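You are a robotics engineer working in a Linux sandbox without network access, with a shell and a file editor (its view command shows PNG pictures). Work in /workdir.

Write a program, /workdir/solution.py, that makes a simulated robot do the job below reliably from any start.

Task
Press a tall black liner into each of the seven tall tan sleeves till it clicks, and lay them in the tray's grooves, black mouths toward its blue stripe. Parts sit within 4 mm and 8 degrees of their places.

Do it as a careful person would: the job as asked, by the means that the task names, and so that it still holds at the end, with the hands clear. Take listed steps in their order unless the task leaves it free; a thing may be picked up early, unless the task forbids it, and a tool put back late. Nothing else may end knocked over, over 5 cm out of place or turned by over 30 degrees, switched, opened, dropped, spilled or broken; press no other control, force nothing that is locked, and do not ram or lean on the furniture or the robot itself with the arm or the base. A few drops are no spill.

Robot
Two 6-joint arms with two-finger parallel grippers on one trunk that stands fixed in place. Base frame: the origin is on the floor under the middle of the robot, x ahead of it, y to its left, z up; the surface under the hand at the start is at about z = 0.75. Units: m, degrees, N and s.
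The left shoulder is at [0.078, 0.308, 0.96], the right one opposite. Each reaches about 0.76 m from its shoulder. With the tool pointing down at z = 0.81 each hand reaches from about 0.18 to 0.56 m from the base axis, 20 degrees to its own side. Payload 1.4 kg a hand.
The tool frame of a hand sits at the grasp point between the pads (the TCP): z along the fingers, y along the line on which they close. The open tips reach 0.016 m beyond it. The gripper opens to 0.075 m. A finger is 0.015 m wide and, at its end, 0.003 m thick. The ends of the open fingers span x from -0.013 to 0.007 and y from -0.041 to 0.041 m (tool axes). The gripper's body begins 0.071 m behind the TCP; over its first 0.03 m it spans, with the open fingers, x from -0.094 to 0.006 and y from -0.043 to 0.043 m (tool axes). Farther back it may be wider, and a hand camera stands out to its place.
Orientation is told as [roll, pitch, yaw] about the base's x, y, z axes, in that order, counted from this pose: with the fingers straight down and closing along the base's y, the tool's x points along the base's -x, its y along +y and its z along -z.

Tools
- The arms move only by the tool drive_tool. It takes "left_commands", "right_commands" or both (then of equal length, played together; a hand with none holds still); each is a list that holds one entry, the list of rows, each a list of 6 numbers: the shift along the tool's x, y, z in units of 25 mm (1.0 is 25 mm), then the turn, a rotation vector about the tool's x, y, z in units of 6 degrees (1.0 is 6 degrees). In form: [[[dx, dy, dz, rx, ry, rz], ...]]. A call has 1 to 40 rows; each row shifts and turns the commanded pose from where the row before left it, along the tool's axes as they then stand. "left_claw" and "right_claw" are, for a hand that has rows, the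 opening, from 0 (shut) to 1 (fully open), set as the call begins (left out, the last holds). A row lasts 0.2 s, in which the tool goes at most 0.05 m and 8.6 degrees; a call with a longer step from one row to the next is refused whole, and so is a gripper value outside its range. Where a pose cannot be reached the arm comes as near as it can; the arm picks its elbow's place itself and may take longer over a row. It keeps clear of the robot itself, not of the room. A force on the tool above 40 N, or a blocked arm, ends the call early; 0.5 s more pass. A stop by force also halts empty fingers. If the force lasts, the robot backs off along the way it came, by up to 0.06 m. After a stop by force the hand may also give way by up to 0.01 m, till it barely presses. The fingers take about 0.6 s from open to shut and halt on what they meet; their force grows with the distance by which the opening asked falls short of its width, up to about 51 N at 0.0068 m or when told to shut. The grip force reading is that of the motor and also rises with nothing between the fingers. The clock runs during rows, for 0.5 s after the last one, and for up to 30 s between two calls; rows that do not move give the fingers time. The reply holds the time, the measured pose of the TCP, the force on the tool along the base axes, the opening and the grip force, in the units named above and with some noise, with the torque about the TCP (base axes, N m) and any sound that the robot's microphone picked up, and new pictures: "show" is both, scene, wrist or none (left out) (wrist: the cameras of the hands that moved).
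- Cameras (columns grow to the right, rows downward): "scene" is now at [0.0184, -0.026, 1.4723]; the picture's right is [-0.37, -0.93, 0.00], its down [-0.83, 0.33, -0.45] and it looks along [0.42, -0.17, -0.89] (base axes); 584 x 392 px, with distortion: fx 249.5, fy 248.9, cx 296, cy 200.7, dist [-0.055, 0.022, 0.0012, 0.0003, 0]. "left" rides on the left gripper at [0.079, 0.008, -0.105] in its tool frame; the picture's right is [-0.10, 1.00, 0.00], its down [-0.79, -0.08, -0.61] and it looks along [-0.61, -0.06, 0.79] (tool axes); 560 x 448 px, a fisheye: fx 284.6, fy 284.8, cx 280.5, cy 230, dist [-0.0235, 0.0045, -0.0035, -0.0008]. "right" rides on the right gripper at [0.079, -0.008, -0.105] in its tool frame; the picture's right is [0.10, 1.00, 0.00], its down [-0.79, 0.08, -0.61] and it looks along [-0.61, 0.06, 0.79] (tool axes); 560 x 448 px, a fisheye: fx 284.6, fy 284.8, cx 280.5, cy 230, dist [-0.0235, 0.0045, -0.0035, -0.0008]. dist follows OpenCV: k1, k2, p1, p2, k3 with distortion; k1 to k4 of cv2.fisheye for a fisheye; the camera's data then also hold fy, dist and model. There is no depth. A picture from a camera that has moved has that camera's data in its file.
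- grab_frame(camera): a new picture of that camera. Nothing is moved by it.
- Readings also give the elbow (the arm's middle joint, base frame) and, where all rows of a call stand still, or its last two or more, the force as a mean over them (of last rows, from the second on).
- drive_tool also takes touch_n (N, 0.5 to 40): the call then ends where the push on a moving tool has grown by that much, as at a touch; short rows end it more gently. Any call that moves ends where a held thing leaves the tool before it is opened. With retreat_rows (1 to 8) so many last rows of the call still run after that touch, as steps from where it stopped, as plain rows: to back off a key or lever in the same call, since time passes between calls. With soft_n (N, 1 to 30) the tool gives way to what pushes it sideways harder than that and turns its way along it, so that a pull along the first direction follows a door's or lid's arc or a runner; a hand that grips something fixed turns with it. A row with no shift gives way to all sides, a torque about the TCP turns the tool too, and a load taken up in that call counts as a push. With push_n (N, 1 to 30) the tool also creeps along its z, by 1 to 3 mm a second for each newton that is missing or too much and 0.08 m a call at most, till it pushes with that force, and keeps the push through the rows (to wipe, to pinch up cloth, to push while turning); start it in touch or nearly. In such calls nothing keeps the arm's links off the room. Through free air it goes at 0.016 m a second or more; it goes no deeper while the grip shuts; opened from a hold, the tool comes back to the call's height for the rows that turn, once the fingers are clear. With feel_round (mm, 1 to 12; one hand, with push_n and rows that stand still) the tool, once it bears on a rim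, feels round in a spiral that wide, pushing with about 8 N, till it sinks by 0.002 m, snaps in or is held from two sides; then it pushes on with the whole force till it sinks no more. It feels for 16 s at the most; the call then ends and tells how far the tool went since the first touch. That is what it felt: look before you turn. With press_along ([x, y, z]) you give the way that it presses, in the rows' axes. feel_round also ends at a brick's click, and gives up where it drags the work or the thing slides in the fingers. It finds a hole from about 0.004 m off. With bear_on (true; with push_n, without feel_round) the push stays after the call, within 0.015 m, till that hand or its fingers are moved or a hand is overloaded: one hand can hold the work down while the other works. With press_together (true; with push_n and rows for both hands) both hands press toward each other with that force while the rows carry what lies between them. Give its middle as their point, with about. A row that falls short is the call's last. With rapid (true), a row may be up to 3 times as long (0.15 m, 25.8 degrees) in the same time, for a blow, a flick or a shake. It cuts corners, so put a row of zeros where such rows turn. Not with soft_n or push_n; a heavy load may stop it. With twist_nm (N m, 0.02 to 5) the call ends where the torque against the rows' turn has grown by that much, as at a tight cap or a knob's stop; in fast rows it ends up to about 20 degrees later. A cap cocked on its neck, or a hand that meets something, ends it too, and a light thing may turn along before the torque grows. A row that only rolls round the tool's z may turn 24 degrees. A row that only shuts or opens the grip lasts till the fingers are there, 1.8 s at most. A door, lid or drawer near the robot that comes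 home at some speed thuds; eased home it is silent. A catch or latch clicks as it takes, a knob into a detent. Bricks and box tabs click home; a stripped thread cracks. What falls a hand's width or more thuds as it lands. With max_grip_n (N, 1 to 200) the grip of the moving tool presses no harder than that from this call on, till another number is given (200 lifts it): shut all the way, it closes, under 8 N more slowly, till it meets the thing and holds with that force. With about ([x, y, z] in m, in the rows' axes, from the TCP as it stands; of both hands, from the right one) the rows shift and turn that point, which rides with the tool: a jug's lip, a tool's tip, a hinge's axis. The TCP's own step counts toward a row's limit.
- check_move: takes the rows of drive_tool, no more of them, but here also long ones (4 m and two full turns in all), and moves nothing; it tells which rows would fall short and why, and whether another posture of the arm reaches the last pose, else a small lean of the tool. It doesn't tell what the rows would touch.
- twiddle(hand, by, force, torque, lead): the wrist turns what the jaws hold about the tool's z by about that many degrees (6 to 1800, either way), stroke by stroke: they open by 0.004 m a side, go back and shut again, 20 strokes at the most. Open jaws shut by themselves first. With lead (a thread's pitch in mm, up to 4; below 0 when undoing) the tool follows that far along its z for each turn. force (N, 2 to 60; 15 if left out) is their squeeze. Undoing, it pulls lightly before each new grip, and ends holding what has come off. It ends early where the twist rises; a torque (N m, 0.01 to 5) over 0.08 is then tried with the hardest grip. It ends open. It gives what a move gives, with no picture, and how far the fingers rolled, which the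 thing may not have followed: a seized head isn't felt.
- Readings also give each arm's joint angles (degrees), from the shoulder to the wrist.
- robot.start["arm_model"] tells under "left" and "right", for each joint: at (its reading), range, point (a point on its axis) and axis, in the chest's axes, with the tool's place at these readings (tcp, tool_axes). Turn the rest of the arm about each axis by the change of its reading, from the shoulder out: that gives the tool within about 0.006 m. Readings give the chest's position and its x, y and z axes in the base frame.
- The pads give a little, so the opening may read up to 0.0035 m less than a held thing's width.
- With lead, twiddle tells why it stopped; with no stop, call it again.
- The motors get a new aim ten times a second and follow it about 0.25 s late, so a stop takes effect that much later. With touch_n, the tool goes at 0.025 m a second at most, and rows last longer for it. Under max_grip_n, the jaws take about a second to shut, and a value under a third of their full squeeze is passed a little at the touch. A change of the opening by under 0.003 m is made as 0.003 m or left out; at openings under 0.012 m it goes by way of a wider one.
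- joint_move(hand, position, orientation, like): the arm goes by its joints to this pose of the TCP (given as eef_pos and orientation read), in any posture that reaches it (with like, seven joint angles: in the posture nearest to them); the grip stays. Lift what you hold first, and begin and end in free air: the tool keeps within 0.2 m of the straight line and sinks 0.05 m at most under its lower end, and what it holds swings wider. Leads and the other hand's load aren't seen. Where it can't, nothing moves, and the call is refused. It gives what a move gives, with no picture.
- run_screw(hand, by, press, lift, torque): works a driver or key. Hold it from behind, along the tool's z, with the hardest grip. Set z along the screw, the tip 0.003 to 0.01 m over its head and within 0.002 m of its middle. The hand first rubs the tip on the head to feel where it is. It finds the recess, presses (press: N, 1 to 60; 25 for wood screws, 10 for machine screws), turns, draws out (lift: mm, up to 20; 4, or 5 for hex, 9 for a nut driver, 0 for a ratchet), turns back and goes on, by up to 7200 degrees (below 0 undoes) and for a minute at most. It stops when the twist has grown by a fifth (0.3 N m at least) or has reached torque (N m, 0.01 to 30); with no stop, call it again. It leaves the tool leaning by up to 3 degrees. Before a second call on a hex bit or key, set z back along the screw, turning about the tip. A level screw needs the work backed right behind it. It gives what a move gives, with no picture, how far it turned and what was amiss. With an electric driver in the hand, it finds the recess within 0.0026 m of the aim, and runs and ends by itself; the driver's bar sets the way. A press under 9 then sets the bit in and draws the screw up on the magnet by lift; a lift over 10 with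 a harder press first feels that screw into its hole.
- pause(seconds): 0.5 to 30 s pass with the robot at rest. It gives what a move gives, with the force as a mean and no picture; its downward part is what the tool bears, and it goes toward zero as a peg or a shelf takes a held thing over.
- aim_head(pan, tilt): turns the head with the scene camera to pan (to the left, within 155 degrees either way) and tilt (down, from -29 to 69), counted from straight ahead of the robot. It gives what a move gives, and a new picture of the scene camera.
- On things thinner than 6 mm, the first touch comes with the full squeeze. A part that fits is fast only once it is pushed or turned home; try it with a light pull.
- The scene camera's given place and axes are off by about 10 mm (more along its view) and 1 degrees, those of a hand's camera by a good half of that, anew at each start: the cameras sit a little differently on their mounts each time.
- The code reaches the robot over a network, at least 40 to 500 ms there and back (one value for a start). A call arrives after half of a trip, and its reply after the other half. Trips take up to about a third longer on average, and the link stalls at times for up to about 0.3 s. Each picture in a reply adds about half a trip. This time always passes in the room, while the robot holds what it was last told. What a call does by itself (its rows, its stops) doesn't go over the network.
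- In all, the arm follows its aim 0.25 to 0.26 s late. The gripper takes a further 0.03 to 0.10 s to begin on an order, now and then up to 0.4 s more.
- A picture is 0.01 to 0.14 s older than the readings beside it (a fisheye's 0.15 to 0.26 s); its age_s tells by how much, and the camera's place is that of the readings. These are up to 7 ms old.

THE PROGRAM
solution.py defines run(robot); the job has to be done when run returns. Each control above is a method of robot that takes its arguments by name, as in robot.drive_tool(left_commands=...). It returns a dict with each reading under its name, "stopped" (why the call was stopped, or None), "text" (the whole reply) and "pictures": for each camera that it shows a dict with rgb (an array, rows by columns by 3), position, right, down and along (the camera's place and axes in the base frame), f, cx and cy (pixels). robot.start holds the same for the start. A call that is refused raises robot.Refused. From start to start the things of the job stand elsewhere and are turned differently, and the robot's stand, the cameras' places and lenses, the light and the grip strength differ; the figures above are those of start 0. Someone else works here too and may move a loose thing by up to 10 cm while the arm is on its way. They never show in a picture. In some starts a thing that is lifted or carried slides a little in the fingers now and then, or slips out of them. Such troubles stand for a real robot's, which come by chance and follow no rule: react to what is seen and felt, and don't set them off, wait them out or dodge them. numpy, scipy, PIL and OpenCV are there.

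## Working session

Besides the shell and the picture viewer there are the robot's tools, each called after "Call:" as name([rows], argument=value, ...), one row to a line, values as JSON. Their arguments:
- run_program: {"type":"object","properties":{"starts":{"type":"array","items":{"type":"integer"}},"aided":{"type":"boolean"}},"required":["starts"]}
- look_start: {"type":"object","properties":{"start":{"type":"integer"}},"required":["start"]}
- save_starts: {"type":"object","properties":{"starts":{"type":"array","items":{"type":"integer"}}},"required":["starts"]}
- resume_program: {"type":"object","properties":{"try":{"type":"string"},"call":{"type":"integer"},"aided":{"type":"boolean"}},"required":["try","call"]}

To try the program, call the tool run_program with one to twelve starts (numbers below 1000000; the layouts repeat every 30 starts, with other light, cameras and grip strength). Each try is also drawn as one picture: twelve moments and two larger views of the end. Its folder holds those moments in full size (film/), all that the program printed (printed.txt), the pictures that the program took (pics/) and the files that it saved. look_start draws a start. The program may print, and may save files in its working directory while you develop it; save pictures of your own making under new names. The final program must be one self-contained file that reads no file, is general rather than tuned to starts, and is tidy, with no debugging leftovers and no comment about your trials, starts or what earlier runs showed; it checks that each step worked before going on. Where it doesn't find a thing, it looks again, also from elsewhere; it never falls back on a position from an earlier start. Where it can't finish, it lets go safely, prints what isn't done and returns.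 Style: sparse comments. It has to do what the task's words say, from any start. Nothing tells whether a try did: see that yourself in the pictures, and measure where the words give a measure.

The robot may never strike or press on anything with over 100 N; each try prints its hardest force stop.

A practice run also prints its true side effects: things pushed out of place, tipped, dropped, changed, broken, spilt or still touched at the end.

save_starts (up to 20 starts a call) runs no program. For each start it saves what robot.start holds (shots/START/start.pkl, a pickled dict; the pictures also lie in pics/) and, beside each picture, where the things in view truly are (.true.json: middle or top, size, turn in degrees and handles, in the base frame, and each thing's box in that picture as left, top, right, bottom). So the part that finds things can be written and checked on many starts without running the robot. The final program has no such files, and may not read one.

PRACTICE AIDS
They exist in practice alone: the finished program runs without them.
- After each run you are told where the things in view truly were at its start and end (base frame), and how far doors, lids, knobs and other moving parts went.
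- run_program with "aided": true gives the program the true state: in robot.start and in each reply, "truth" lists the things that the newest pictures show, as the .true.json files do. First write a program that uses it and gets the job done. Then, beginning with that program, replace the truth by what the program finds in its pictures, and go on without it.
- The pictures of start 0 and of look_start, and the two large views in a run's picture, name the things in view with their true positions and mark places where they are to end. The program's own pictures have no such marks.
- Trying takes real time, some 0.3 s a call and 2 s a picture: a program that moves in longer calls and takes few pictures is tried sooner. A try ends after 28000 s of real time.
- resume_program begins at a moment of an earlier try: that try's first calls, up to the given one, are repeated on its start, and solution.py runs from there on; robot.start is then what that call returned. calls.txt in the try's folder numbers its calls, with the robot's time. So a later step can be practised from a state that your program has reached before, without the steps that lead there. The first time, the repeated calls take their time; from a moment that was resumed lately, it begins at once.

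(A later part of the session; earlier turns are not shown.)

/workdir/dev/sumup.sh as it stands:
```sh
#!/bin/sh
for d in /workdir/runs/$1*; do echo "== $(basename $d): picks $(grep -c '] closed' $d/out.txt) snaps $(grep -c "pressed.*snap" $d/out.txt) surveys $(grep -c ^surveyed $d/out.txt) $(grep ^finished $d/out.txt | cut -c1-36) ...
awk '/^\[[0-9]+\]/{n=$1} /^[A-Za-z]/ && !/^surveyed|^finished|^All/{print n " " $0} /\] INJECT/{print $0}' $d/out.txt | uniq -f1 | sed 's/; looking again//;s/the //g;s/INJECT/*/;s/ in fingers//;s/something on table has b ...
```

Call:
run_program(starts=[2005,2022,2033,2001,2003,2007,2011,2015,2018,2024,2027,2030], aided=true)

```text
start 2005: the program ran to its end; ended at 2133 s after 895 calls; force stops 0; side effects: none; picture: runs/032_start2005/film.png
truly, at the start (base frame, m): striped grooved tray middle [0.285, 0.141, 0.756], turned -91.0 degrees; tall tan sleeve middle [0.527, 0.323, 0.783], turned -99.0 degrees; tall tan sleeve middle [0.522, 0.27, 0.783], turned -99.0 degrees; tall tan sleeve middle [0.509, 0.217, 0.783], turned -99.0 degrees; tall tan sleeve middle [0.504, 0.163, 0.783], turned -99.0 degrees; tall tan sleeve middle [0.427, 0.177, 0.783], turned -99.0 degrees; tall tan sleeve middle [0.454, 0.318, 0.766], turned -90.0 degrees; tall tan sleeve middle [0.443, 0.254, 0.766], turned -105.0 degrees; tall black liner middle [0.583, 0.042, 0.761], turned 125.0 degrees; tall black liner middle [0.349, -0.07, 0.761], turned 16.0 degrees; tall black liner middle [0.292, -0.201, 0.761], turned -119.0 degrees; tall black liner middle [0.419, -0.137, 0.761], turned -87.0 degrees; tall black liner middle [0.444, -0.313, 0.761], turned -95.0 degrees; tall black liner middle [0.595, -0.125, 0.761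], turned -78.0 degrees; tall black liner middle [0.527, 0.014, 0.761], turned 81.0 degrees; grey sleeve tray middle [0.469, 0.251, 0.758], turned -99.0 degrees
truly, at the end (base frame, m): striped grooved tray middle [0.284, 0.145, 0.756], turned -91.0 degrees; tall tan sleeve middle [0.287, 0.276, 0.766], turned 87.0 degrees; tall tan sleeve middle [0.282, 0.056, 0.766], turned 89.0 degrees; tall tan sleeve middle [0.28, 0.012, 0.766], turned -91.0 degrees; tall tan sleeve middle [0.284, 0.1, 0.766], turned -91.0 degrees; tall black liner middle [0.283, 0.276, 0.766], turned -91.0 degrees; green hose plug middle [0.285, -0.374, 0.756], turned -178.0 degrees; black hose plug middle [0.388, -0.374, 0.756], turned -178.0 degrees; blue hose plug middle [0.432, -0.529, 0.756], turned -178.0 degrees; yellow hose plug middle [0.478, -0.409, 0.756], turned -178.0 degrees; grey sleeve tray middle [0.469, 0.251, 0.758], turned -99.0 degrees

start 2022: the program ran to its end; ended at 2752 s after 1018 calls; force stops 0; side effects: none; picture: runs/032_start2022/film.png
truly, at the start (base frame, m): striped grooved tray middle [0.34, -0.086, 0.756], turned -92.0 degrees; tall tan sleeve middle [0.586, 0.168, 0.783], turned -95.0 degrees; tall tan sleeve middle [0.584, 0.114, 0.783], turned -95.0 degrees; tall tan sleeve middle [0.576, 0.06, 0.783], turned -95.0 degrees; tall tan sleeve middle [0.574, 0.006, 0.783], turned -95.0 degrees; tall tan sleeve middle [0.497, 0.014, 0.783], turned -95.0 degrees; tall tan sleeve middle [0.513, 0.156, 0.766], turned -86.0 degrees; tall tan sleeve middle [0.507, 0.092, 0.766], turned -101.0 degrees; tall black liner middle [0.583, -0.221, 0.761], turned -158.0 degrees; tall black liner middle [0.458, -0.143, 0.761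], turned 16.0 degrees; tall black liner middle [0.601, -0.373, 0.761], turned -43.0 degrees; tall black liner middle [0.312, -0.349, 0.761], turned 174.0 degrees; tall black liner middle [0.332, -0.294, 0.761], turned 149.0 degrees; tall black liner middle [0.535, -0.128, 0.76], turned 45.0 degrees; tall black liner middle [0.241, -0.073, 0.761], turned 64.0 degrees; liner rack middle [0.49, -0.275, 0.758], turned -90.0 degrees
truly, at the end (base frame, m): striped grooved tray middle [0.341, -0.088, 0.756], turned -92.0 degrees; tall tan sleeve middle [0.343, -0.044, 0.766], turned 88.0 degrees; tall tan sleeve middle [0.339, -0.132, 0.766], turned 88.0 degrees; tall tan sleeve middle [0.337, -0.175, 0.766], turned 88.0 degrees; tall tan sleeve middle [0.337, -0.22, 0.766], turned 88.0 degrees; tall tan sleeve middle [0.346, 0.044, 0.766], turned 88.0 degrees; tall tan sleeve middle [0.342, -0.088, 0.766], turned -92.0 degrees; tall tan sleeve middle [0.345, 0.001, 0.766], turned -92.0 degrees; tall black liner middle [0.333, -0.175, 0.766], turned 88.0 degrees; tall black liner middle [0.338, -0.044, 0.766], turned -92.0 degrees; tall black liner middle [0.341, 0.045, 0.766], turned -92.0 degrees; tall black liner middle [0.341, 0.001, 0.766], turned -92.0 degrees; tall black liner middle [0.332, -0.22, 0.766], turned 88.0 degrees; tall black liner middle [0.335, -0.132, 0.766], turned 88.0 degrees; tall black liner middle [0.337, -0.088, 0.766], turned -92.0 degrees; green hose plug middle [0.285, -0.524, 0.756], turned -178.0 degrees

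start 2033: the program ran to its end; ended at 2144 s after 812 calls; force stops 0; side effects: none; picture: runs/032_start2033/film.png
truly, at the start (base frame, m): striped grooved tray middle [0.287, -0.013, 0.756], turned -90.0 degrees; tall tan sleeve middle [0.501, 0.236, 0.783], turned -90.0 degrees; tall tan sleeve middle [0.504, 0.182, 0.783], turned -90.0 degrees; tall tan sleeve middle [0.5, 0.128, 0.783], turned -90.0 degrees; tall tan sleeve middle [0.503, 0.074, 0.783], turned -90.0 degrees; tall tan sleeve middle [0.425, 0.075, 0.783], turned -90.0 degrees; tall tan sleeve middle [0.429, 0.218, 0.766], turned -81.0 degrees; tall tan sleeve middle [0.429, 0.154, 0.766], turned -96.0 degrees; tall black liner middle [0.345, -0.392, 0.761], turned 179.0 degrees; tall black liner middle [0.198, -0.031, 0.761], turned -66.0 degrees; tall black liner middle [0.515, -0.054, 0.761], turned -70.0 degrees; tall black liner middle [0.554, -0.148, 0.761], turned -132.0 degrees; tall black liner middle [0.543, -0.259, 0.761], turned -123.0 degrees; tall black liner middle [0.579, -0.37, 0.761], turned -17.0 degrees; tall black liner middle [0.419, 0.007, 0.761], turned 12.0 degrees; liner rack middle [0.44, -0.225, 0.758], turned -90.0 degrees
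truly, at the end (base frame, m): striped grooved tray middle [0.285, -0.012, 0.756], turned -90.0 degrees; tall tan sleeve middle [0.285, -0.057, 0.766], turned 90.0 degrees; tall tan sleeve middle [0.286, -0.013, 0.766], turned -90.0 degrees; tall tan sleeve middle [0.285, 0.119, 0.766], turned -90.0 degrees; tall tan sleeve middle [0.287, 0.076, 0.766], turned -90.0 degrees; tall tan sleeve middle [0.286, -0.144, 0.766], turned 91.0 degrees; tall tan sleeve middle [0.285, 0.032, 0.766], turned 90.0 degrees; tall tan sleeve middle [0.286, -0.101, 0.766], turned 90.0 degrees; tall black liner middle [0.281, -0.013, 0.766], turned 90.0 degrees; tall black liner middle [0.28, 0.032, 0.766], turned -90.0 degrees; tall black liner middle [0.28, -0.057, 0.766], turned -90.0 degrees; tall black liner middle [0.282, -0.144, 0.766], turned -89.0 degrees; tall black liner middle [0.282, -0.101, 0.766], turned 90.0 degrees; green hose plug middle [0.235, -0.474, 0.756], turned -178.0 degrees; black hose plug middle [0.338, -0.474, 0.756], turned -178.0 degrees; yellow hose plug middle [0.428, -0.509, 0.756], turned -178.0 degrees

start 2001: the program ran to its end; ended at 2504 s after 938 calls; force stops 0; side effects: none; picture: runs/032_start2001/film.png
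truly, at the start (base frame, m): striped grooved tray middle [0.326, 0.103, 0.756], turned -87.0 degrees; tall tan sleeve middle [0.557, 0.271, 0.783], turned -95.0 degrees; tall tan sleeve middle [0.555, 0.217, 0.783], turned -95.0 degrees; tall tan sleeve middle [0.546, 0.163, 0.783], turned -95.0 degrees; tall tan sleeve middle [0.544, 0.109, 0.783], turned -95.0 degrees; tall tan sleeve middle [0.466, 0.118, 0.783], turned -95.0 degrees; tall tan sleeve middle [0.484, 0.26, 0.766], turned -86.0 degrees; tall tan sleeve middle [0.478, 0.196, 0.766], turned -101.0 degrees; tall black liner middle [0.615, -0.232, 0.761], turned -127.0 degrees; tall black liner middle [0.335, -0.353, 0.761], turned 71.0 degrees; tall black liner middle [0.387, -0.132, 0.761], turned -170.0 degrees; tall black liner middle [0.598, -0.156, 0.761], turned -131.0 degrees; tall black liner middle [0.267, -0.217, 0.761], turned -149.0 degrees; tall black liner middle [0.57, -0.014, 0.761], turned 122.0 degrees; tall black liner middle [0.562, -0.251, 0.761], turned -99.0 degrees; liner rack middle [0.49, -0.175, 0.758], turned -90.0 degrees
truly, at the end (base frame, m): striped grooved tray middle [0.326, 0.105, 0.756], turned -87.0 degrees; tall tan sleeve middle [0.322, 0.193, 0.766], turned 93.0 degrees; tall tan sleeve middle [0.33, 0.017, 0.766], turned 93.0 degrees; tall tan sleeve middle [0.324, 0.148, 0.766], turned 93.0 degrees; tall tan sleeve middle [0.328, 0.06, 0.766], turned -87.0 degrees; tall tan sleeve middle [0.333, -0.027, 0.766], turned 93.0 degrees; tall tan sleeve middle [0.326, 0.105, 0.766], turned 93.0 degrees; tall tan sleeve middle [0.321, 0.237, 0.766], turned -87.0 degrees; tall black liner middle [0.324, 0.06, 0.766], turned 93.0 degrees; tall black liner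 middle [0.328, -0.027, 0.766], turned 93.0 degrees; tall black liner middle [0.317, 0.193, 0.766], turned 93.0 degrees; tall black liner middle [0.32, 0.148, 0.766], turned -87.0 degrees; tall black liner middle [0.326, 0.016, 0.766], turned -87.0 degrees; tall black liner middle [0.317, 0.236, 0.766], turned -87.0 degrees; tall black liner middle [0.321, 0.104, 0.766], turned 93.0 degrees; green hose plug middle [0.285, -0.424, 0.756], turned -178.0 degrees

start 2003: the program ran to its end; ended at 2636 s after 989 calls; force stops 0; side effects: none; picture: runs/032_start2003/film.png
truly, at the start (base frame, m): striped grooved tray middle [0.287, -0.013, 0.756], turned -90.0 degrees; tall tan sleeve middle [0.501, 0.236, 0.783], turned -90.0 degrees; tall tan sleeve middle [0.504, 0.182, 0.783], turned -90.0 degrees; tall tan sleeve middle [0.5, 0.128, 0.783], turned -90.0 degrees; tall tan sleeve middle [0.503, 0.074, 0.783], turned -90.0 degrees; tall tan sleeve middle [0.425, 0.075, 0.783], turned -90.0 degrees; tall tan sleeve middle [0.429, 0.218, 0.766], turned -81.0 degrees; tall tan sleeve middle [0.429, 0.154, 0.766], turned -96.0 degrees; tall black liner middle [0.345, -0.392, 0.761], turned 179.0 degrees; tall black liner middle [0.198, -0.031, 0.761], turned -66.0 degrees; tall black liner middle [0.515, -0.054, 0.761], turned -70.0 degrees; tall black liner middle [0.554, -0.148, 0.761], turned -132.0 degrees; tall black liner middle [0.543, -0.259, 0.761], turned -123.0 degrees; tall black liner middle [0.579, -0.37, 0.761], turned -17.0 degrees; tall black liner middle [0.419, 0.007, 0.761], turned 12.0 degrees; liner rack middle [0.44, -0.225, 0.758], turned -90.0 degrees
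truly, at the end (base frame, m): striped grooved tray middle [0.285, -0.011, 0.756], turned -90.0 degrees; tall tan sleeve middle [0.285, 0.121, 0.766], turned -90.0 degrees; tall tan sleeve middle [0.286, -0.055, 0.766], turned 90.0 degrees; tall tan sleeve middle [0.284, 0.076, 0.766], turned -90.0 degrees; tall tan sleeve middle [0.284, 0.033, 0.766], turned -89.0 degrees; tall tan sleeve middle [0.287, -0.144, 0.766], turned 90.0 degrees; tall tan sleeve middle [0.285, -0.099, 0.766], turned 90.0 degrees; tall tan sleeve middle [0.285, -0.011, 0.766], turned -90.0 degrees; tall black liner middle [0.28, 0.032, 0.766], turned -89.0 degrees; tall black liner middle [0.281, -0.099, 0.766], turned -90.0 degrees; tall black liner middle [0.281, 0.121, 0.766], turned 90.0 degrees; tall black liner middle [0.28, 0.076, 0.766], turned 90.0 degrees; tall black liner middle [0.282, -0.055, 0.766], turned -90.0 degrees; tall black liner middle [0.282, -0.144, 0.766], turned -90.0 degrees; tall black liner middle [0.28, -0.011, 0.766], turned -90.0 degrees; green hose plug middle [0.235, -0.474, 0.756], turned -178.0 degrees

start 2007: the program ran to its end; ended at 1870 s after 739 calls; force stops 0; side effects: none; picture: runs/032_start2007/film.png
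truly, at the start (base frame, m): striped grooved tray middle [0.223, -0.099, 0.756], turned 85.0 degrees; tall tan sleeve middle [0.456, 0.244, 0.783], turned -86.0 degrees; tall tan sleeve middle [0.463, 0.191, 0.783], turned -86.0 degrees; tall tan sleeve middle [0.463, 0.137, 0.783], turned -86.0 degrees; tall tan sleeve middle [0.47, 0.083, 0.783], turned -86.0 degrees; tall tan sleeve middle [0.392, 0.078, 0.783], turned -86.0 degrees; tall tan sleeve middle [0.386, 0.222, 0.766], turned -77.0 degrees; tall tan sleeve middle [0.39, 0.157, 0.766], turned -92.0 degrees; tall black liner middle [0.525, -0.214, 0.761], turned 42.0 degrees; tall black liner middle [0.488, -0.069, 0.761], turned -50.0 degrees; tall black liner middle [0.204, -0.361, 0.761], turned -90.0 degrees; tall black liner middle [0.496, -0.293, 0.761], turned 31.0 degrees; tall black liner middle [0.287, -0.352, 0.761], turned 156.0 degrees; tall black liner middle [0.326, -0.013, 0.761], turned -100.0 degrees; tall black liner middle [0.317, -0.14, 0.761], turned -91.0 degrees; liner rack middle [0.39, -0.225, 0.758], turned -90.0 degrees
truly, at the end (base frame, m): striped grooved tray middle [0.222, -0.095, 0.756], turned 85.0 degrees; tall tan sleeve middle [0.233, 0.036, 0.766], turned 85.0 degrees; tall tan sleeve middle [0.226, -0.051, 0.766], turned -95.0 degrees; tall tan sleeve middle [0.215, -0.183, 0.766], turned 85.0 degrees; tall tan sleeve middle [0.217, -0.138, 0.766], turned 85.0 degrees; tall tan sleeve middle [0.21, -0.226, 0.766], turned -95.0 degrees; tall tan sleeve middle [0.23, -0.007, 0.766], turned 85.0 degrees; tall tan sleeve middle [0.22, -0.095, 0.766], turned 84.0 degrees; tall black liner middle [0.214, -0.226, 0.766], turned -95.0 degrees; tall black liner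 middle [0.219, -0.183, 0.766], turned -95.0 degrees; tall black liner middle [0.234, -0.008, 0.766], turned 85.0 degrees; tall black liner middle [0.238, 0.036, 0.766], turned -95.0 degrees; tall black liner middle [0.225, -0.095, 0.766], turned -95.0 degrees; tall black liner middle [0.231, -0.051, 0.766], turned 85.0 degrees; tall black liner middle [0.222, -0.139, 0.766], turned 85.0 degrees; black hose plug middle [0.288, -0.474, 0.756], turned -178.0 degrees

start 2011: the program ran to its end; ended at 2021 s after 793 calls; force stops 0; side effects: none; picture: runs/032_start2011/film.png
truly, at the start (base frame, m): striped grooved tray middle [0.284, -0.041, 0.756], turned -87.0 degrees; tall tan sleeve middle [0.496, 0.133, 0.783], turned -87.0 degrees; tall tan sleeve middle [0.502, 0.079, 0.783], turned -87.0 degrees; tall tan sleeve middle [0.5, 0.025, 0.783], turned -87.0 degrees; tall tan sleeve middle [0.506, -0.029, 0.783], turned -87.0 degrees; tall tan sleeve middle [0.428, -0.032, 0.783], turned -87.0 degrees; tall tan sleeve middle [0.425, 0.112, 0.766], turned -78.0 degrees; tall tan sleeve middle [0.428, 0.047, 0.766], turned -93.0 degrees; tall black liner middle [0.493, -0.476, 0.761], turned -33.0 degrees; tall black liner middle [0.523, -0.178, 0.761], turned 51.0 degrees; tall black liner middle [0.31, -0.458, 0.761], turned -110.0 degrees; tall black liner middle [0.54, -0.383, 0.761], turned 94.0 degrees; tall black liner middle [0.241, -0.256, 0.761], turned -6.0 degrees; tall black liner middle [0.381, -0.494, 0.761], turned 70.0 degrees; tall black liner middle [0.319, -0.322, 0.761], turned -105.0 degrees; liner rack middle [0.44, -0.325, 0.758], turned -90.0 degrees
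truly, at the end (base frame, m): striped grooved tray middle [0.283, -0.044, 0.756], turned -87.0 degrees; tall tan sleeve middle [0.286, -0.088, 0.766], turned 93.0 degrees; tall tan sleeve middle [0.282, 0.0, 0.766], turned 93.0 degrees; tall tan sleeve middle [0.281, 0.044, 0.766], turned 93.0 degrees; tall tan sleeve middle [0.289, -0.175, 0.766], turned -87.0 degrees; tall tan sleeve middle [0.277, 0.088, 0.766], turned 93.0 degrees; tall tan sleeve middle [0.283, -0.044, 0.766], turned 93.0 degrees; tall tan sleeve middle [0.288, -0.131, 0.766], turned -87.0 degrees; tall black liner middle [0.272, 0.087, 0.766], turned -87.0 degrees; tall black liner middle [0.276, 0.044, 0.766], turned 93.0 degrees; tall black liner middle [0.285, -0.176, 0.766], turned -87.0 degrees; tall black liner middle [0.284, -0.132, 0.766], turned 93.0 degrees; tall black liner middle [0.279, -0.044, 0.766], turned -87.0 degrees; tall black liner middle [0.277, 0.0, 0.766], turned 93.0 degrees; tall black liner middle [0.281, -0.088, 0.766], turned 93.0 degrees; green hose plug middle [0.235, -0.574, 0.756], turned -178.0 degrees

start 2015: the program ran to its end; ended at 1951 s after 765 calls; force stops 0; side effects: none; picture: runs/032_start2015/film.png
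truly, at the start (base frame, m): striped grooved tray middle [0.276, 0.02, 0.756], turned -89.0 degrees; tall tan sleeve middle [0.546, 0.293, 0.783], turned -92.0 degrees; tall tan sleeve middle [0.547, 0.239, 0.783], turned -92.0 degrees; tall tan sleeve middle [0.541, 0.186, 0.783], turned -92.0 degrees; tall tan sleeve middle [0.542, 0.132, 0.783], turned -92.0 degrees; tall tan sleeve middle [0.464, 0.135, 0.783], turned -92.0 degrees; tall tan sleeve middle [0.474, 0.279, 0.766], turned -83.0 degrees; tall tan sleeve middle [0.471, 0.214, 0.766], turned -98.0 degrees; tall black liner middle [0.403, -0.044, 0.761], turned 6.0 degrees; tall black liner middle [0.556, -0.085, 0.761], turned 69.0 degrees; tall black liner middle [0.513, 0.035, 0.761], turned -161.0 degrees; tall black liner middle [0.441, -0.317, 0.76], turned 80.0 degrees; tall black liner middle [0.401, -0.326, 0.76], turned -128.0 degrees; tall black liner middle [0.312, -0.247, 0.761], turned -18.0 degrees; tall black liner middle [0.491, -0.04, 0.761], turned 15.0 degrees; liner rack middle [0.44, -0.175, 0.758], turned -90.0 degrees
truly, at the end (base frame, m): striped grooved tray middle [0.274, 0.012, 0.756], turned -89.0 degrees; tall tan sleeve middle [0.275, 0.057, 0.766], turned 91.0 degrees; tall tan sleeve middle [0.273, 0.101, 0.766], turned -89.0 degrees; tall tan sleeve middle [0.28, -0.119, 0.766], turned -89.0 degrees; tall tan sleeve middle [0.276, 0.013, 0.766], turned 91.0 degrees; tall tan sleeve middle [0.273, 0.145, 0.766], turned 91.0 degrees; tall tan sleeve middle [0.278, -0.075, 0.766], turned -89.0 degrees; tall tan sleeve middle [0.276, -0.031, 0.766], turned -89.0 degrees; tall black liner middle [0.269, 0.101, 0.766], turned 91.0 degrees; tall black liner middle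 [0.269, 0.145, 0.766], turned 91.0 degrees; tall black liner middle [0.271, -0.031, 0.766], turned 91.0 degrees; tall black liner middle [0.274, -0.075, 0.766], turned -89.0 degrees; tall black liner middle [0.275, -0.119, 0.766], turned -89.0 degrees; tall black liner middle [0.271, 0.013, 0.766], turned 91.0 degrees; tall black liner middle [0.27, 0.057, 0.766], turned -89.0 degrees; green hose plug middle [0.235, -0.424, 0.756], turned -178.0 degrees

start 2018: the program ran to its end; ended at 2122 s after 835 calls; force stops 0; side effects: none; picture: runs/032_start2018/film.png
truly, at the start (base frame, m): striped grooved tray middle [0.249, -0.072, 0.756], turned -86.0 degrees; tall tan sleeve middle [0.499, 0.232, 0.783], turned -85.0 degrees; tall tan sleeve middle [0.507, 0.178, 0.783], turned -85.0 degrees; tall tan sleeve middle [0.508, 0.124, 0.783], turned -85.0 degrees; tall tan sleeve middle [0.516, 0.071, 0.783], turned -85.0 degrees; tall tan sleeve middle [0.438, 0.065, 0.783], turned -85.0 degrees; tall tan sleeve middle [0.43, 0.208, 0.766], turned -76.0 degrees; tall tan sleeve middle [0.435, 0.144, 0.766], turned -91.0 degrees; tall black liner middle [0.37, -0.068, 0.76], turned 100.0 degrees; tall black liner middle [0.535, -0.097, 0.761], turned -151.0 degrees; tall black liner middle [0.498, -0.027, 0.761], turned 72.0 degrees; tall black liner middle [0.318, -0.399, 0.761], turned -104.0 degrees; tall black liner middle [0.281, -0.324, 0.761], turned -85.0 degrees; tall black liner middle [0.53, -0.298, 0.761], turned 61.0 degrees; tall black liner middle [0.345, -0.145, 0.761], turned -101.0 degrees; liner rack middle [0.44, -0.225, 0.758], turned -90.0 degrees
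truly, at the end (base frame, m): striped grooved tray middle [0.247, -0.079, 0.756], turned -86.0 degrees; tall tan sleeve middle [0.241, 0.008, 0.766], turned -86.0 degrees; tall tan sleeve middle [0.259, -0.211, 0.766], turned -86.0 degrees; tall tan sleeve middle [0.251, -0.124, 0.766], turned -86.0 degrees; tall tan sleeve middle [0.254, -0.167, 0.766], turned 95.0 degrees; tall tan sleeve middle [0.238, 0.052, 0.766], turned -86.0 degrees; tall tan sleeve middle [0.249, -0.08, 0.766], turned -86.0 degrees; tall tan sleeve middle [0.244, -0.036, 0.766], turned -86.0 degrees; tall black liner middle [0.254, -0.211, 0.766], turned 94.0 degrees; tall black liner middle [0.25, -0.167, 0.766], turned 95.0 degrees; tall black liner middle [0.245, -0.08, 0.766], turned -86.0 degrees; tall black liner middle [0.237, 0.008, 0.766], turned 94.0 degrees; tall black liner middle [0.233, 0.052, 0.766], turned 94.0 degrees; tall black liner middle [0.247, -0.124, 0.766], turned 94.0 degrees; tall black liner middle [0.24, -0.036, 0.766], turned 95.0 degrees; green hose plug middle [0.235, -0.474, 0.756], turned -178.0 degrees

start 2024: the program ran to its end; ended at 2044 s after 719 calls; force stops 0; side effects: none; picture: runs/032_start2024/film.png
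truly, at the start (base frame, m): striped grooved tray middle [0.303, 0.027, 0.756], turned 106.0 degrees; tall tan sleeve middle [0.562, 0.217, 0.783], turned -85.0 degrees; tall tan sleeve middle [0.569, 0.164, 0.783], turned -85.0 degrees; tall tan sleeve middle [0.57, 0.11, 0.783], turned -85.0 degrees; tall tan sleeve middle [0.577, 0.056, 0.783], turned -85.0 degrees; tall tan sleeve middle [0.499, 0.051, 0.783], turned -85.0 degrees; tall tan sleeve middle [0.492, 0.194, 0.766], turned -76.0 degrees; tall tan sleeve middle [0.497, 0.13, 0.766], turned -91.0 degrees; tall black liner middle [0.361, -0.312, 0.761], turned -87.0 degrees; tall black liner middle [0.544, -0.066, 0.761], turned 76.0 degrees; tall black liner middle [0.567, -0.185, 0.777], turned -166.0 degrees; tall black liner middle [0.456, -0.433, 0.761], turned 146.0 degrees; tall black liner middle [0.604, -0.254, 0.761], turned 4.0 degrees; tall black liner middle [0.609, -0.09, 0.761], turned -93.0 degrees; tall black liner middle [0.293, -0.276, 0.761], turned -56.0 degrees; liner rack middle [0.49, -0.225, 0.758], turned -90.0 degrees
truly, at the end (base frame, m): striped grooved tray middle [0.302, 0.023, 0.756], turned 106.0 degrees; tall tan sleeve middle [0.277, 0.108, 0.766], turned 106.0 degrees; tall tan sleeve middle [0.289, 0.066, 0.766], turned 106.0 degrees; tall tan sleeve middle [0.3, 0.023, 0.766], turned 106.0 degrees; tall tan sleeve middle [0.314, -0.018, 0.766], turned 106.0 degrees; tall tan sleeve middle [0.264, 0.15, 0.766], turned -74.0 degrees; tall tan sleeve middle [0.325, -0.061, 0.766], turned 106.0 degrees; tall tan sleeve middle [0.337, -0.103, 0.766], turned 106.0 degrees; tall black liner middle [0.293, 0.067, 0.766], turned -74.0 degrees; tall black liner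 middle [0.304, 0.024, 0.766], turned -74.0 degrees; tall black liner middle [0.33, -0.06, 0.766], turned 106.0 degrees; tall black liner middle [0.319, -0.017, 0.766], turned -74.0 degrees; tall black liner middle [0.268, 0.151, 0.766], turned -74.0 degrees; tall black liner middle [0.341, -0.102, 0.766], turned -74.0 degrees; tall black liner middle [0.282, 0.11, 0.766], turned -74.0 degrees; green hose plug middle [0.285, -0.474, 0.756], turned -178.0 degrees

start 2027: the program ran to its end; ended at 2207 s after 820 calls; force stops 0; side effects: none; picture: runs/032_start2027/film.png
truly, at the start (base frame, m): striped grooved tray middle [0.291, 0.025, 0.756], turned 88.0 degrees; tall tan sleeve middle [0.506, 0.295, 0.783], turned -89.0 degrees; tall tan sleeve middle [0.51, 0.241, 0.783], turned -89.0 degrees; tall tan sleeve middle [0.506, 0.187, 0.783], turned -89.0 degrees; tall tan sleeve middle [0.51, 0.133, 0.783], turned -89.0 degrees; tall tan sleeve middle [0.432, 0.133, 0.783], turned -89.0 degrees; tall tan sleeve middle [0.435, 0.276, 0.766], turned -80.0 degrees; tall tan sleeve middle [0.435, 0.212, 0.766], turned -95.0 degrees; tall black liner middle [0.481, 0.009, 0.761], turned -109.0 degrees; tall black liner middle [0.376, -0.027, 0.761], turned -92.0 degrees; tall black liner middle [0.396, 0.063, 0.76], turned -29.0 degrees; tall black liner middle [0.554, -0.259, 0.761], turned 172.0 degrees; tall black liner middle [0.329, -0.307, 0.761], turned -13.0 degrees; tall black liner middle [0.554, -0.038, 0.761], turned -146.0 degrees; tall black liner middle [0.209, -0.058, 0.76], turned -84.0 degrees; grey sleeve tray middle [0.461, 0.213, 0.758], turned -89.0 degrees
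truly, at the end (base frame, m): striped grooved tray middle [0.289, 0.021, 0.756], turned 88.0 degrees; tall tan sleeve middle [0.285, -0.111, 0.766], turned -92.0 degrees; tall tan sleeve middle [0.293, 0.109, 0.766], turned 88.0 degrees; tall tan sleeve middle [0.291, 0.065, 0.766], turned 86.0 degrees; tall tan sleeve middle [0.285, -0.066, 0.766], turned -92.0 degrees; tall tan sleeve middle [0.294, 0.153, 0.766], turned -92.0 degrees; tall tan sleeve middle [0.289, 0.021, 0.766], turned -92.0 degrees; tall tan sleeve middle [0.288, -0.022, 0.766], turned 88.0 degrees; tall black liner middle [0.298, 0.109, 0.766], turned -92.0 degrees; tall black liner middle [0.29, -0.111, 0.766], turned 88.0 degrees; tall black liner middle [0.296, 0.065, 0.766], turned 88.0 degrees; tall black liner middle [0.293, 0.021, 0.766], turned -92.0 degrees; tall black liner middle [0.299, 0.153, 0.766], turned -92.0 degrees; tall black liner middle [0.292, -0.023, 0.766], turned 88.0 degrees; tall black liner middle [0.289, -0.067, 0.766], turned -92.0 degrees; green hose plug middle [0.235, -0.424, 0.756], turned -178.0 degrees

start 2030: the program ran to its end; ended at 1929 s after 781 calls; force stops 0; side effects: none; picture: runs/032_start2030/film.png
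truly, at the start (base frame, m): striped grooved tray middle [0.323, -0.007, 0.756], turned -85.0 degrees; tall tan sleeve middle [0.568, 0.238, 0.783], turned -93.0 degrees; tall tan sleeve middle [0.568, 0.183, 0.783], turned -93.0 degrees; tall tan sleeve middle [0.561, 0.13, 0.783], turned -93.0 degrees; tall tan sleeve middle [0.561, 0.076, 0.783], turned -93.0 degrees; tall tan sleeve middle [0.483, 0.081, 0.783], turned -93.0 degrees; tall tan sleeve middle [0.495, 0.224, 0.766], turned -84.0 degrees; tall tan sleeve middle [0.491, 0.16, 0.766], turned -99.0 degrees; tall black liner middle [0.53, -0.078, 0.761], turned 22.0 degrees; tall black liner middle [0.357, -0.203, 0.76], turned -6.0 degrees; tall black liner middle [0.596, -0.271, 0.761], turned 30.0 degrees; tall black liner middle [0.446, -0.397, 0.761], turned -95.0 degrees; tall black liner middle [0.605, -0.196, 0.761], turned 43.0 degrees; tall black liner middle [0.507, -0.436, 0.761], turned -73.0 degrees; tall black liner middle [0.43, -0.056, 0.761], turned 65.0 degrees; liner rack middle [0.49, -0.225, 0.758], turned -90.0 degrees
truly, at the end (base frame, m): striped grooved tray middle [0.321, 0.0, 0.756], turned -85.0 degrees; tall tan sleeve middle [0.333, -0.131, 0.766], turned -85.0 degrees; tall tan sleeve middle [0.329, -0.087, 0.766], turned 95.0 degrees; tall tan sleeve middle [0.317, 0.044, 0.766], turned 95.0 degrees; tall tan sleeve middle [0.324, -0.044, 0.766], turned 95.0 degrees; tall tan sleeve middle [0.312, 0.132, 0.766], turned 95.0 degrees; tall tan sleeve middle [0.322, 0.001, 0.766], turned 95.0 degrees; tall tan sleeve middle [0.314, 0.088, 0.766], turned -85.0 degrees; tall black liner middle [0.318, 0.0, 0.766], turned -85.0 degrees; tall black liner middle [0.312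, 0.043, 0.766], turned 95.0 degrees; tall black liner middle [0.328, -0.132, 0.766], turned 95.0 degrees; tall black liner middle [0.324, -0.088, 0.766], turned 95.0 degrees; tall black liner middle [0.319, -0.044, 0.766], turned 95.0 degrees; tall black liner middle [0.307, 0.132, 0.766], turned 95.0 degrees; tall black liner middle [0.309, 0.087, 0.766], turned -85.0 degrees; green hose plug middle [0.285, -0.474, 0.756], turned -178.0 degrees
```

```bash
cd /workdir/dev; sh sumup.sh 032 | cut -c1-1100
```

```text
== 032_start2001: picks 36 snaps 7 surveys 8 finished 7 calls 938 clock 2503.4 cp
[28] * slide sleeve -7 0;[29] sleeve slid;[29] * slide sleeve 3 8;[68] * slide liner 9 -9;[69] liner slid;[77] * move liner [-50 -36 -0 ];[78] liner ABSENT;[147] * slide sleeve 6 0;[175] sleeve did not go in;[186] sleeve slid;[186] * shift rack [6 30 3 ];[187] MOVED;[321] * shift tray [-20 -2 -6 ];[339] MOVED;[384] * slide case -3 0;[386] case slid;[404] * slide case -4 -10;[405] case slid;[405] * slide case -6 11;[406] case slid;[439] * slide sleeve -9 -2;[516] * shift rack [49 -10 -3 ];[518] MOVED;[615] * slide case 8 0;[617] case slid;[665] * move liner [-0 42 0 ];[667] liner ABSENT;[872] * slide case 4 -13;[873] case slid;[881] * shift dish [-30 -24 -5 ];[896] * shift tray [-20 -18 -0 ];
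== 032_start2003: picks 41 snaps 7 surveys 12 finished 7 calls 989 clock 2635.5 cp
[86] case slid;[86] * slide case -6 -1;[87] case slid;[120] * slide sleeve 4 0;[143] * slide liner 3 -3;[144] liner slid;[236] MOVED;[280] * shift tray [-4 -23 7 ];[303] MOVED;[340] * shift rack [3 97 1 ];[342] MOVED;[415] * drop liner;[415] liner slipped out of right hand;[482] * shift dish [15 -51 4 ];[484] a sleeve has been moved;[492] * slide case 5 14;[495] case slid;[521] * shift tray [17 72 1 ];[530] * slide sleeve -8 0;[531] MOVED;[598] liner slid;[606] * move liner [34 -7 -0 ];[608] liner ABSENT;[656] case slid;[672] * slide case -3 0;[673] case slid;[673] * slide case 9 4;[674] case slid;[822] liner ABSENT;[912] * drop case;[912] case slipped out of left hand;[933] * move sleeve [-45 -18 0 ];[935] sleeve ABSENT;
== 032_start2005: picks 37 snaps 7 surveys 10 finished 7 calls 895 clock 2133.3 cp
[90] * slide case 3 13;[91] case slid;[123] * shift dish [-54 -22 0 ];[146] a sleeve has been moved;[159] * slide liner -8 0;[162] liner slid;[170] liner did not stay where it was put;[186] * shift tray [2 82 -4 ];[200] MOVED;[455] * move liner [1 -27 -0 ];[456] liner ABSENT;[583] * drop sleeve;[589] sleeve does not sit in nest as it should;[617] * shift dish [45 -23 -7 ];[617] * move liner [-52 -6 -16 ];[618] liner ABSENT;[653] * shift tray [24 -31 -0 ];[654] MOVED;[756] * move liner [-52 -3 -0 ];[758] liner ABSENT;[776] * slide liner -4 0;[777] liner slid;[821] * shift tray [-12 -41 1 ];[831] * slide case 6 7;[832] MOVED;[842] case slid;[858] * slide case -3 0;[859] case slid;
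== 032_start2007: picks 29 snaps 7 surveys 7 finished 7 calls 739 clock 1870.2 cp
[29] * slide sleeve 4 -5;[30] sleeve slid;[188] * slide sleeve 6 -11;[191] sleeve slid;[208] * slide sleeve 5 13;[209] sleeve slid;[224] * shift rack [-65 11 4 ];[235] MOVED;[250] * slide liner 4 15;[252] liner slid;[252] * shift dish [-1 -61 7 ];[274] * drop liner;[274] liner slipped out of left hand;[346] * slide liner -5 0;[395] * slide sleeve 5 0;[419] sleeve did not go in;[430] sleeve slid;[439] * shift tray [-17 -61 -8 ];[441] MOVED;[516] * move sleeve [-31 -1 0 ];[518] sleeve ABSENT;[585] * shift dish [-63 -46 -2 ];[605] * shift rack [35 92 -4 ];[607] MOVED;[703] * slide case 9 0;[705] case slid;
== 032_start2011: picks 35 snaps 7 surveys 5 finished 7 calls 793 clock 2020.6 cp
[48] * drop liner;[48] liner slipped out of right hand;[197] * shift dish [13 -78 -7 ];[214] sleeve ABSENT;[372] * move case [20 15 0 ];[374] case ABSENT;[403] * move case [11 -6 0 ];[411] * slide case 6 0;[412] case slid;[526] * slide sleeve 5 0;[535] * move sleeve [-36 -5 0 ];[536] sleeve ABSENT;[574] * slide liner 7 0;[575] liner slid;[575] * slide liner -4 0;[591] * slide liner -6 13;[593] liner slid;
== 032_start2015: picks 34 snaps 7 surveys 5 finished 7 calls 765 clock 1951.2 cp
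[91] * slide case 4 0;[92] case slid;[177] * slide case 5 0;[179] case slid;[276] case did not stay where it was put;[337] * move liner [-57 -13 0 ];[338] liner ABSENT;[388] * slide case 6 0;[390] case slid;[441] * shift dish [28 14 5 ];[442] a sleeve has been moved;[621] * slide case -4 0;[622] case slid;[715] * shift tray [12 -16 -4 ];[716] a case has been moved;
== 032_start2018: picks 35 snaps 7 surveys 9 finished 7 calls 835 clock 2121.7 cp
[21] * shift dish [-14 -17 8 ];[23] a sleeve has been moved;[191] * shift tray [-14 -28 7 ];[200] MOVED;[283] * slide case 4 0;[285] case slid;[285] * slide case -3 1;[341] * drop liner;[341] liner slipped out of right hand;[443] * slide sleeve -3 0;[445] sleeve slid;[527] * move case [19 21 0 ];[528] case ABSENT;[545] * move case [7 13 0 ];[546] case ABSENT;[572] MOVED;[581] * move sleeve [7 36 0 ];[590] sleeve was missed;[676] case slid;[724] * move liner [-11 -6 0 ];[733] * drop liner;[733] liner slipped out of right hand;
== 032_start2022: picks 38 snaps 7 surveys 15 finished 7 calls 1018 clock 2751.4 c
[113] right hand SHORT;[190] * move sleeve [-76 -21 4 ];[191] sleeve ABSENT;[226] * slide liner -4 0;[227] liner slid;[288] left hand SHORT;[323] * drop case;[323] case slipped out of left hand;[416] liner slid;[433] * drop liner;[433] liner slipped out of right hand;[497] * slide sleeve 3 0;[541] * drop liner;[541] liner slipped out of right hand;[608] * slide sleeve -5 -11;[610] sleeve slid;[682] * slide liner -7 0;[684] * drop liner;[684] liner slipped out of right hand;[779] * drop sleeve;[834] liner did not go in;[860] * drop liner;[860] liner slipped out of right hand;[920] left hand SHORT;[944] * slide case -3 -5;[946] case slid;[946] * slide case 3 5;[948] case slid;[956] * move case [-50 -36 0 ];[958] case ABSENT;[974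] * shift tray [68 -45 5 ];[992] MOVED;
== 032_start2024: picks 29 snaps 7 surveys 5 finished 7 calls 719 clock 2043.7 cp
[256] * slide sleeve -5 0;[259] sleeve slid;[288] * move liner [-19 4 -0 ];[289] liner ABSENT;[315] * shift dish [-13 -5 6 ];[419] * drop case;[419] case slipped out of left hand;[536] * move case [-77 -40 0 ];[537] case ABSENT;[606] liner slid;[606] * slide liner -6 -5;[607] liner slid;[675] * move case [-28 -43 0 ];[677] case ABSENT;
== 032_start2027: picks 33 snaps 7 surveys 12 finished 7 calls 820 clock 2206.6 cp
[103] sleeve slid;[126] * drop sleeve;[132] sleeve does not sit in nest as it should;[245] * shift tray [-9 59 -5 ];[256] MOVED;[304] * slide sleeve 5 -11;[307] sleeve slid;[307] * shift tray [-23 -13 -0 ];[309] MOVED;[335] * drop sleeve;[335] sleeve slipped out of left hand;[372] liner slid;[373] * drop liner;[373] liner slipped out of right hand;[383] * shift rack [-22 76 1 ];[385] MOVED;[401] right hand SHORT;[490] * drop liner;[490] liner slipped out of right hand;[500] * shift rack [-17 -22 -1 ];[502] MOVED;[596] liner ABSENT;[631] liner slid;[692] * shift tray [-6 59 -2 ];[693] MOVED;[784] * slide case 5 11;[785] case slid;
== 032_start2030: picks 30 snaps 7 surveys 7 finished 7 calls 781 clock 1928.7 cp
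[77] * slide case -7 0;[79] case slid;[183] * slide sleeve 7 0;[264] * shift tray [21 -54 8 ];[276] MOVED;[294] * shift dish [59 2 -7 ];[295] a sleeve has been moved;[366] * move case [-62 -68 0 ];[367] case ABSENT;[393] * shift rack [32 60 4 ];[402] MOVED;[563] * slide case 10 11;[564] case slid;[676] case did not stay where it was put;[701] * shift tray [-6 23 3 ];[710] MOVED;
== 032_start2033: picks 36 snaps 7 surveys 7 finished 7 calls 812 clock 2144.0 cp
[19] * move sleeve [26 8 0 ];[21] sleeve ABSENT;[95] * move case [66 -51 0 ];[97] case ABSENT;[105] * move case [64 -47 0 ];[107] case ABSENT;[115] * move case [-13 1 0 ];[190] case slid;[332] * move sleeve [-77 -0 4 ];[334] sleeve ABSENT;[381] * move liner [60 9 -0 ];[383] liner ABSENT;[464] * slide sleeve -6 11;[465] sleeve slid;[482] * slide sleeve -6 0;[521] * slide liner -5 0;[569] * slide case 6 3;[570] case slid;[594] MOVED;[630] liner slid;[730] * slide liner -3 -7;[732] liner slid;
```

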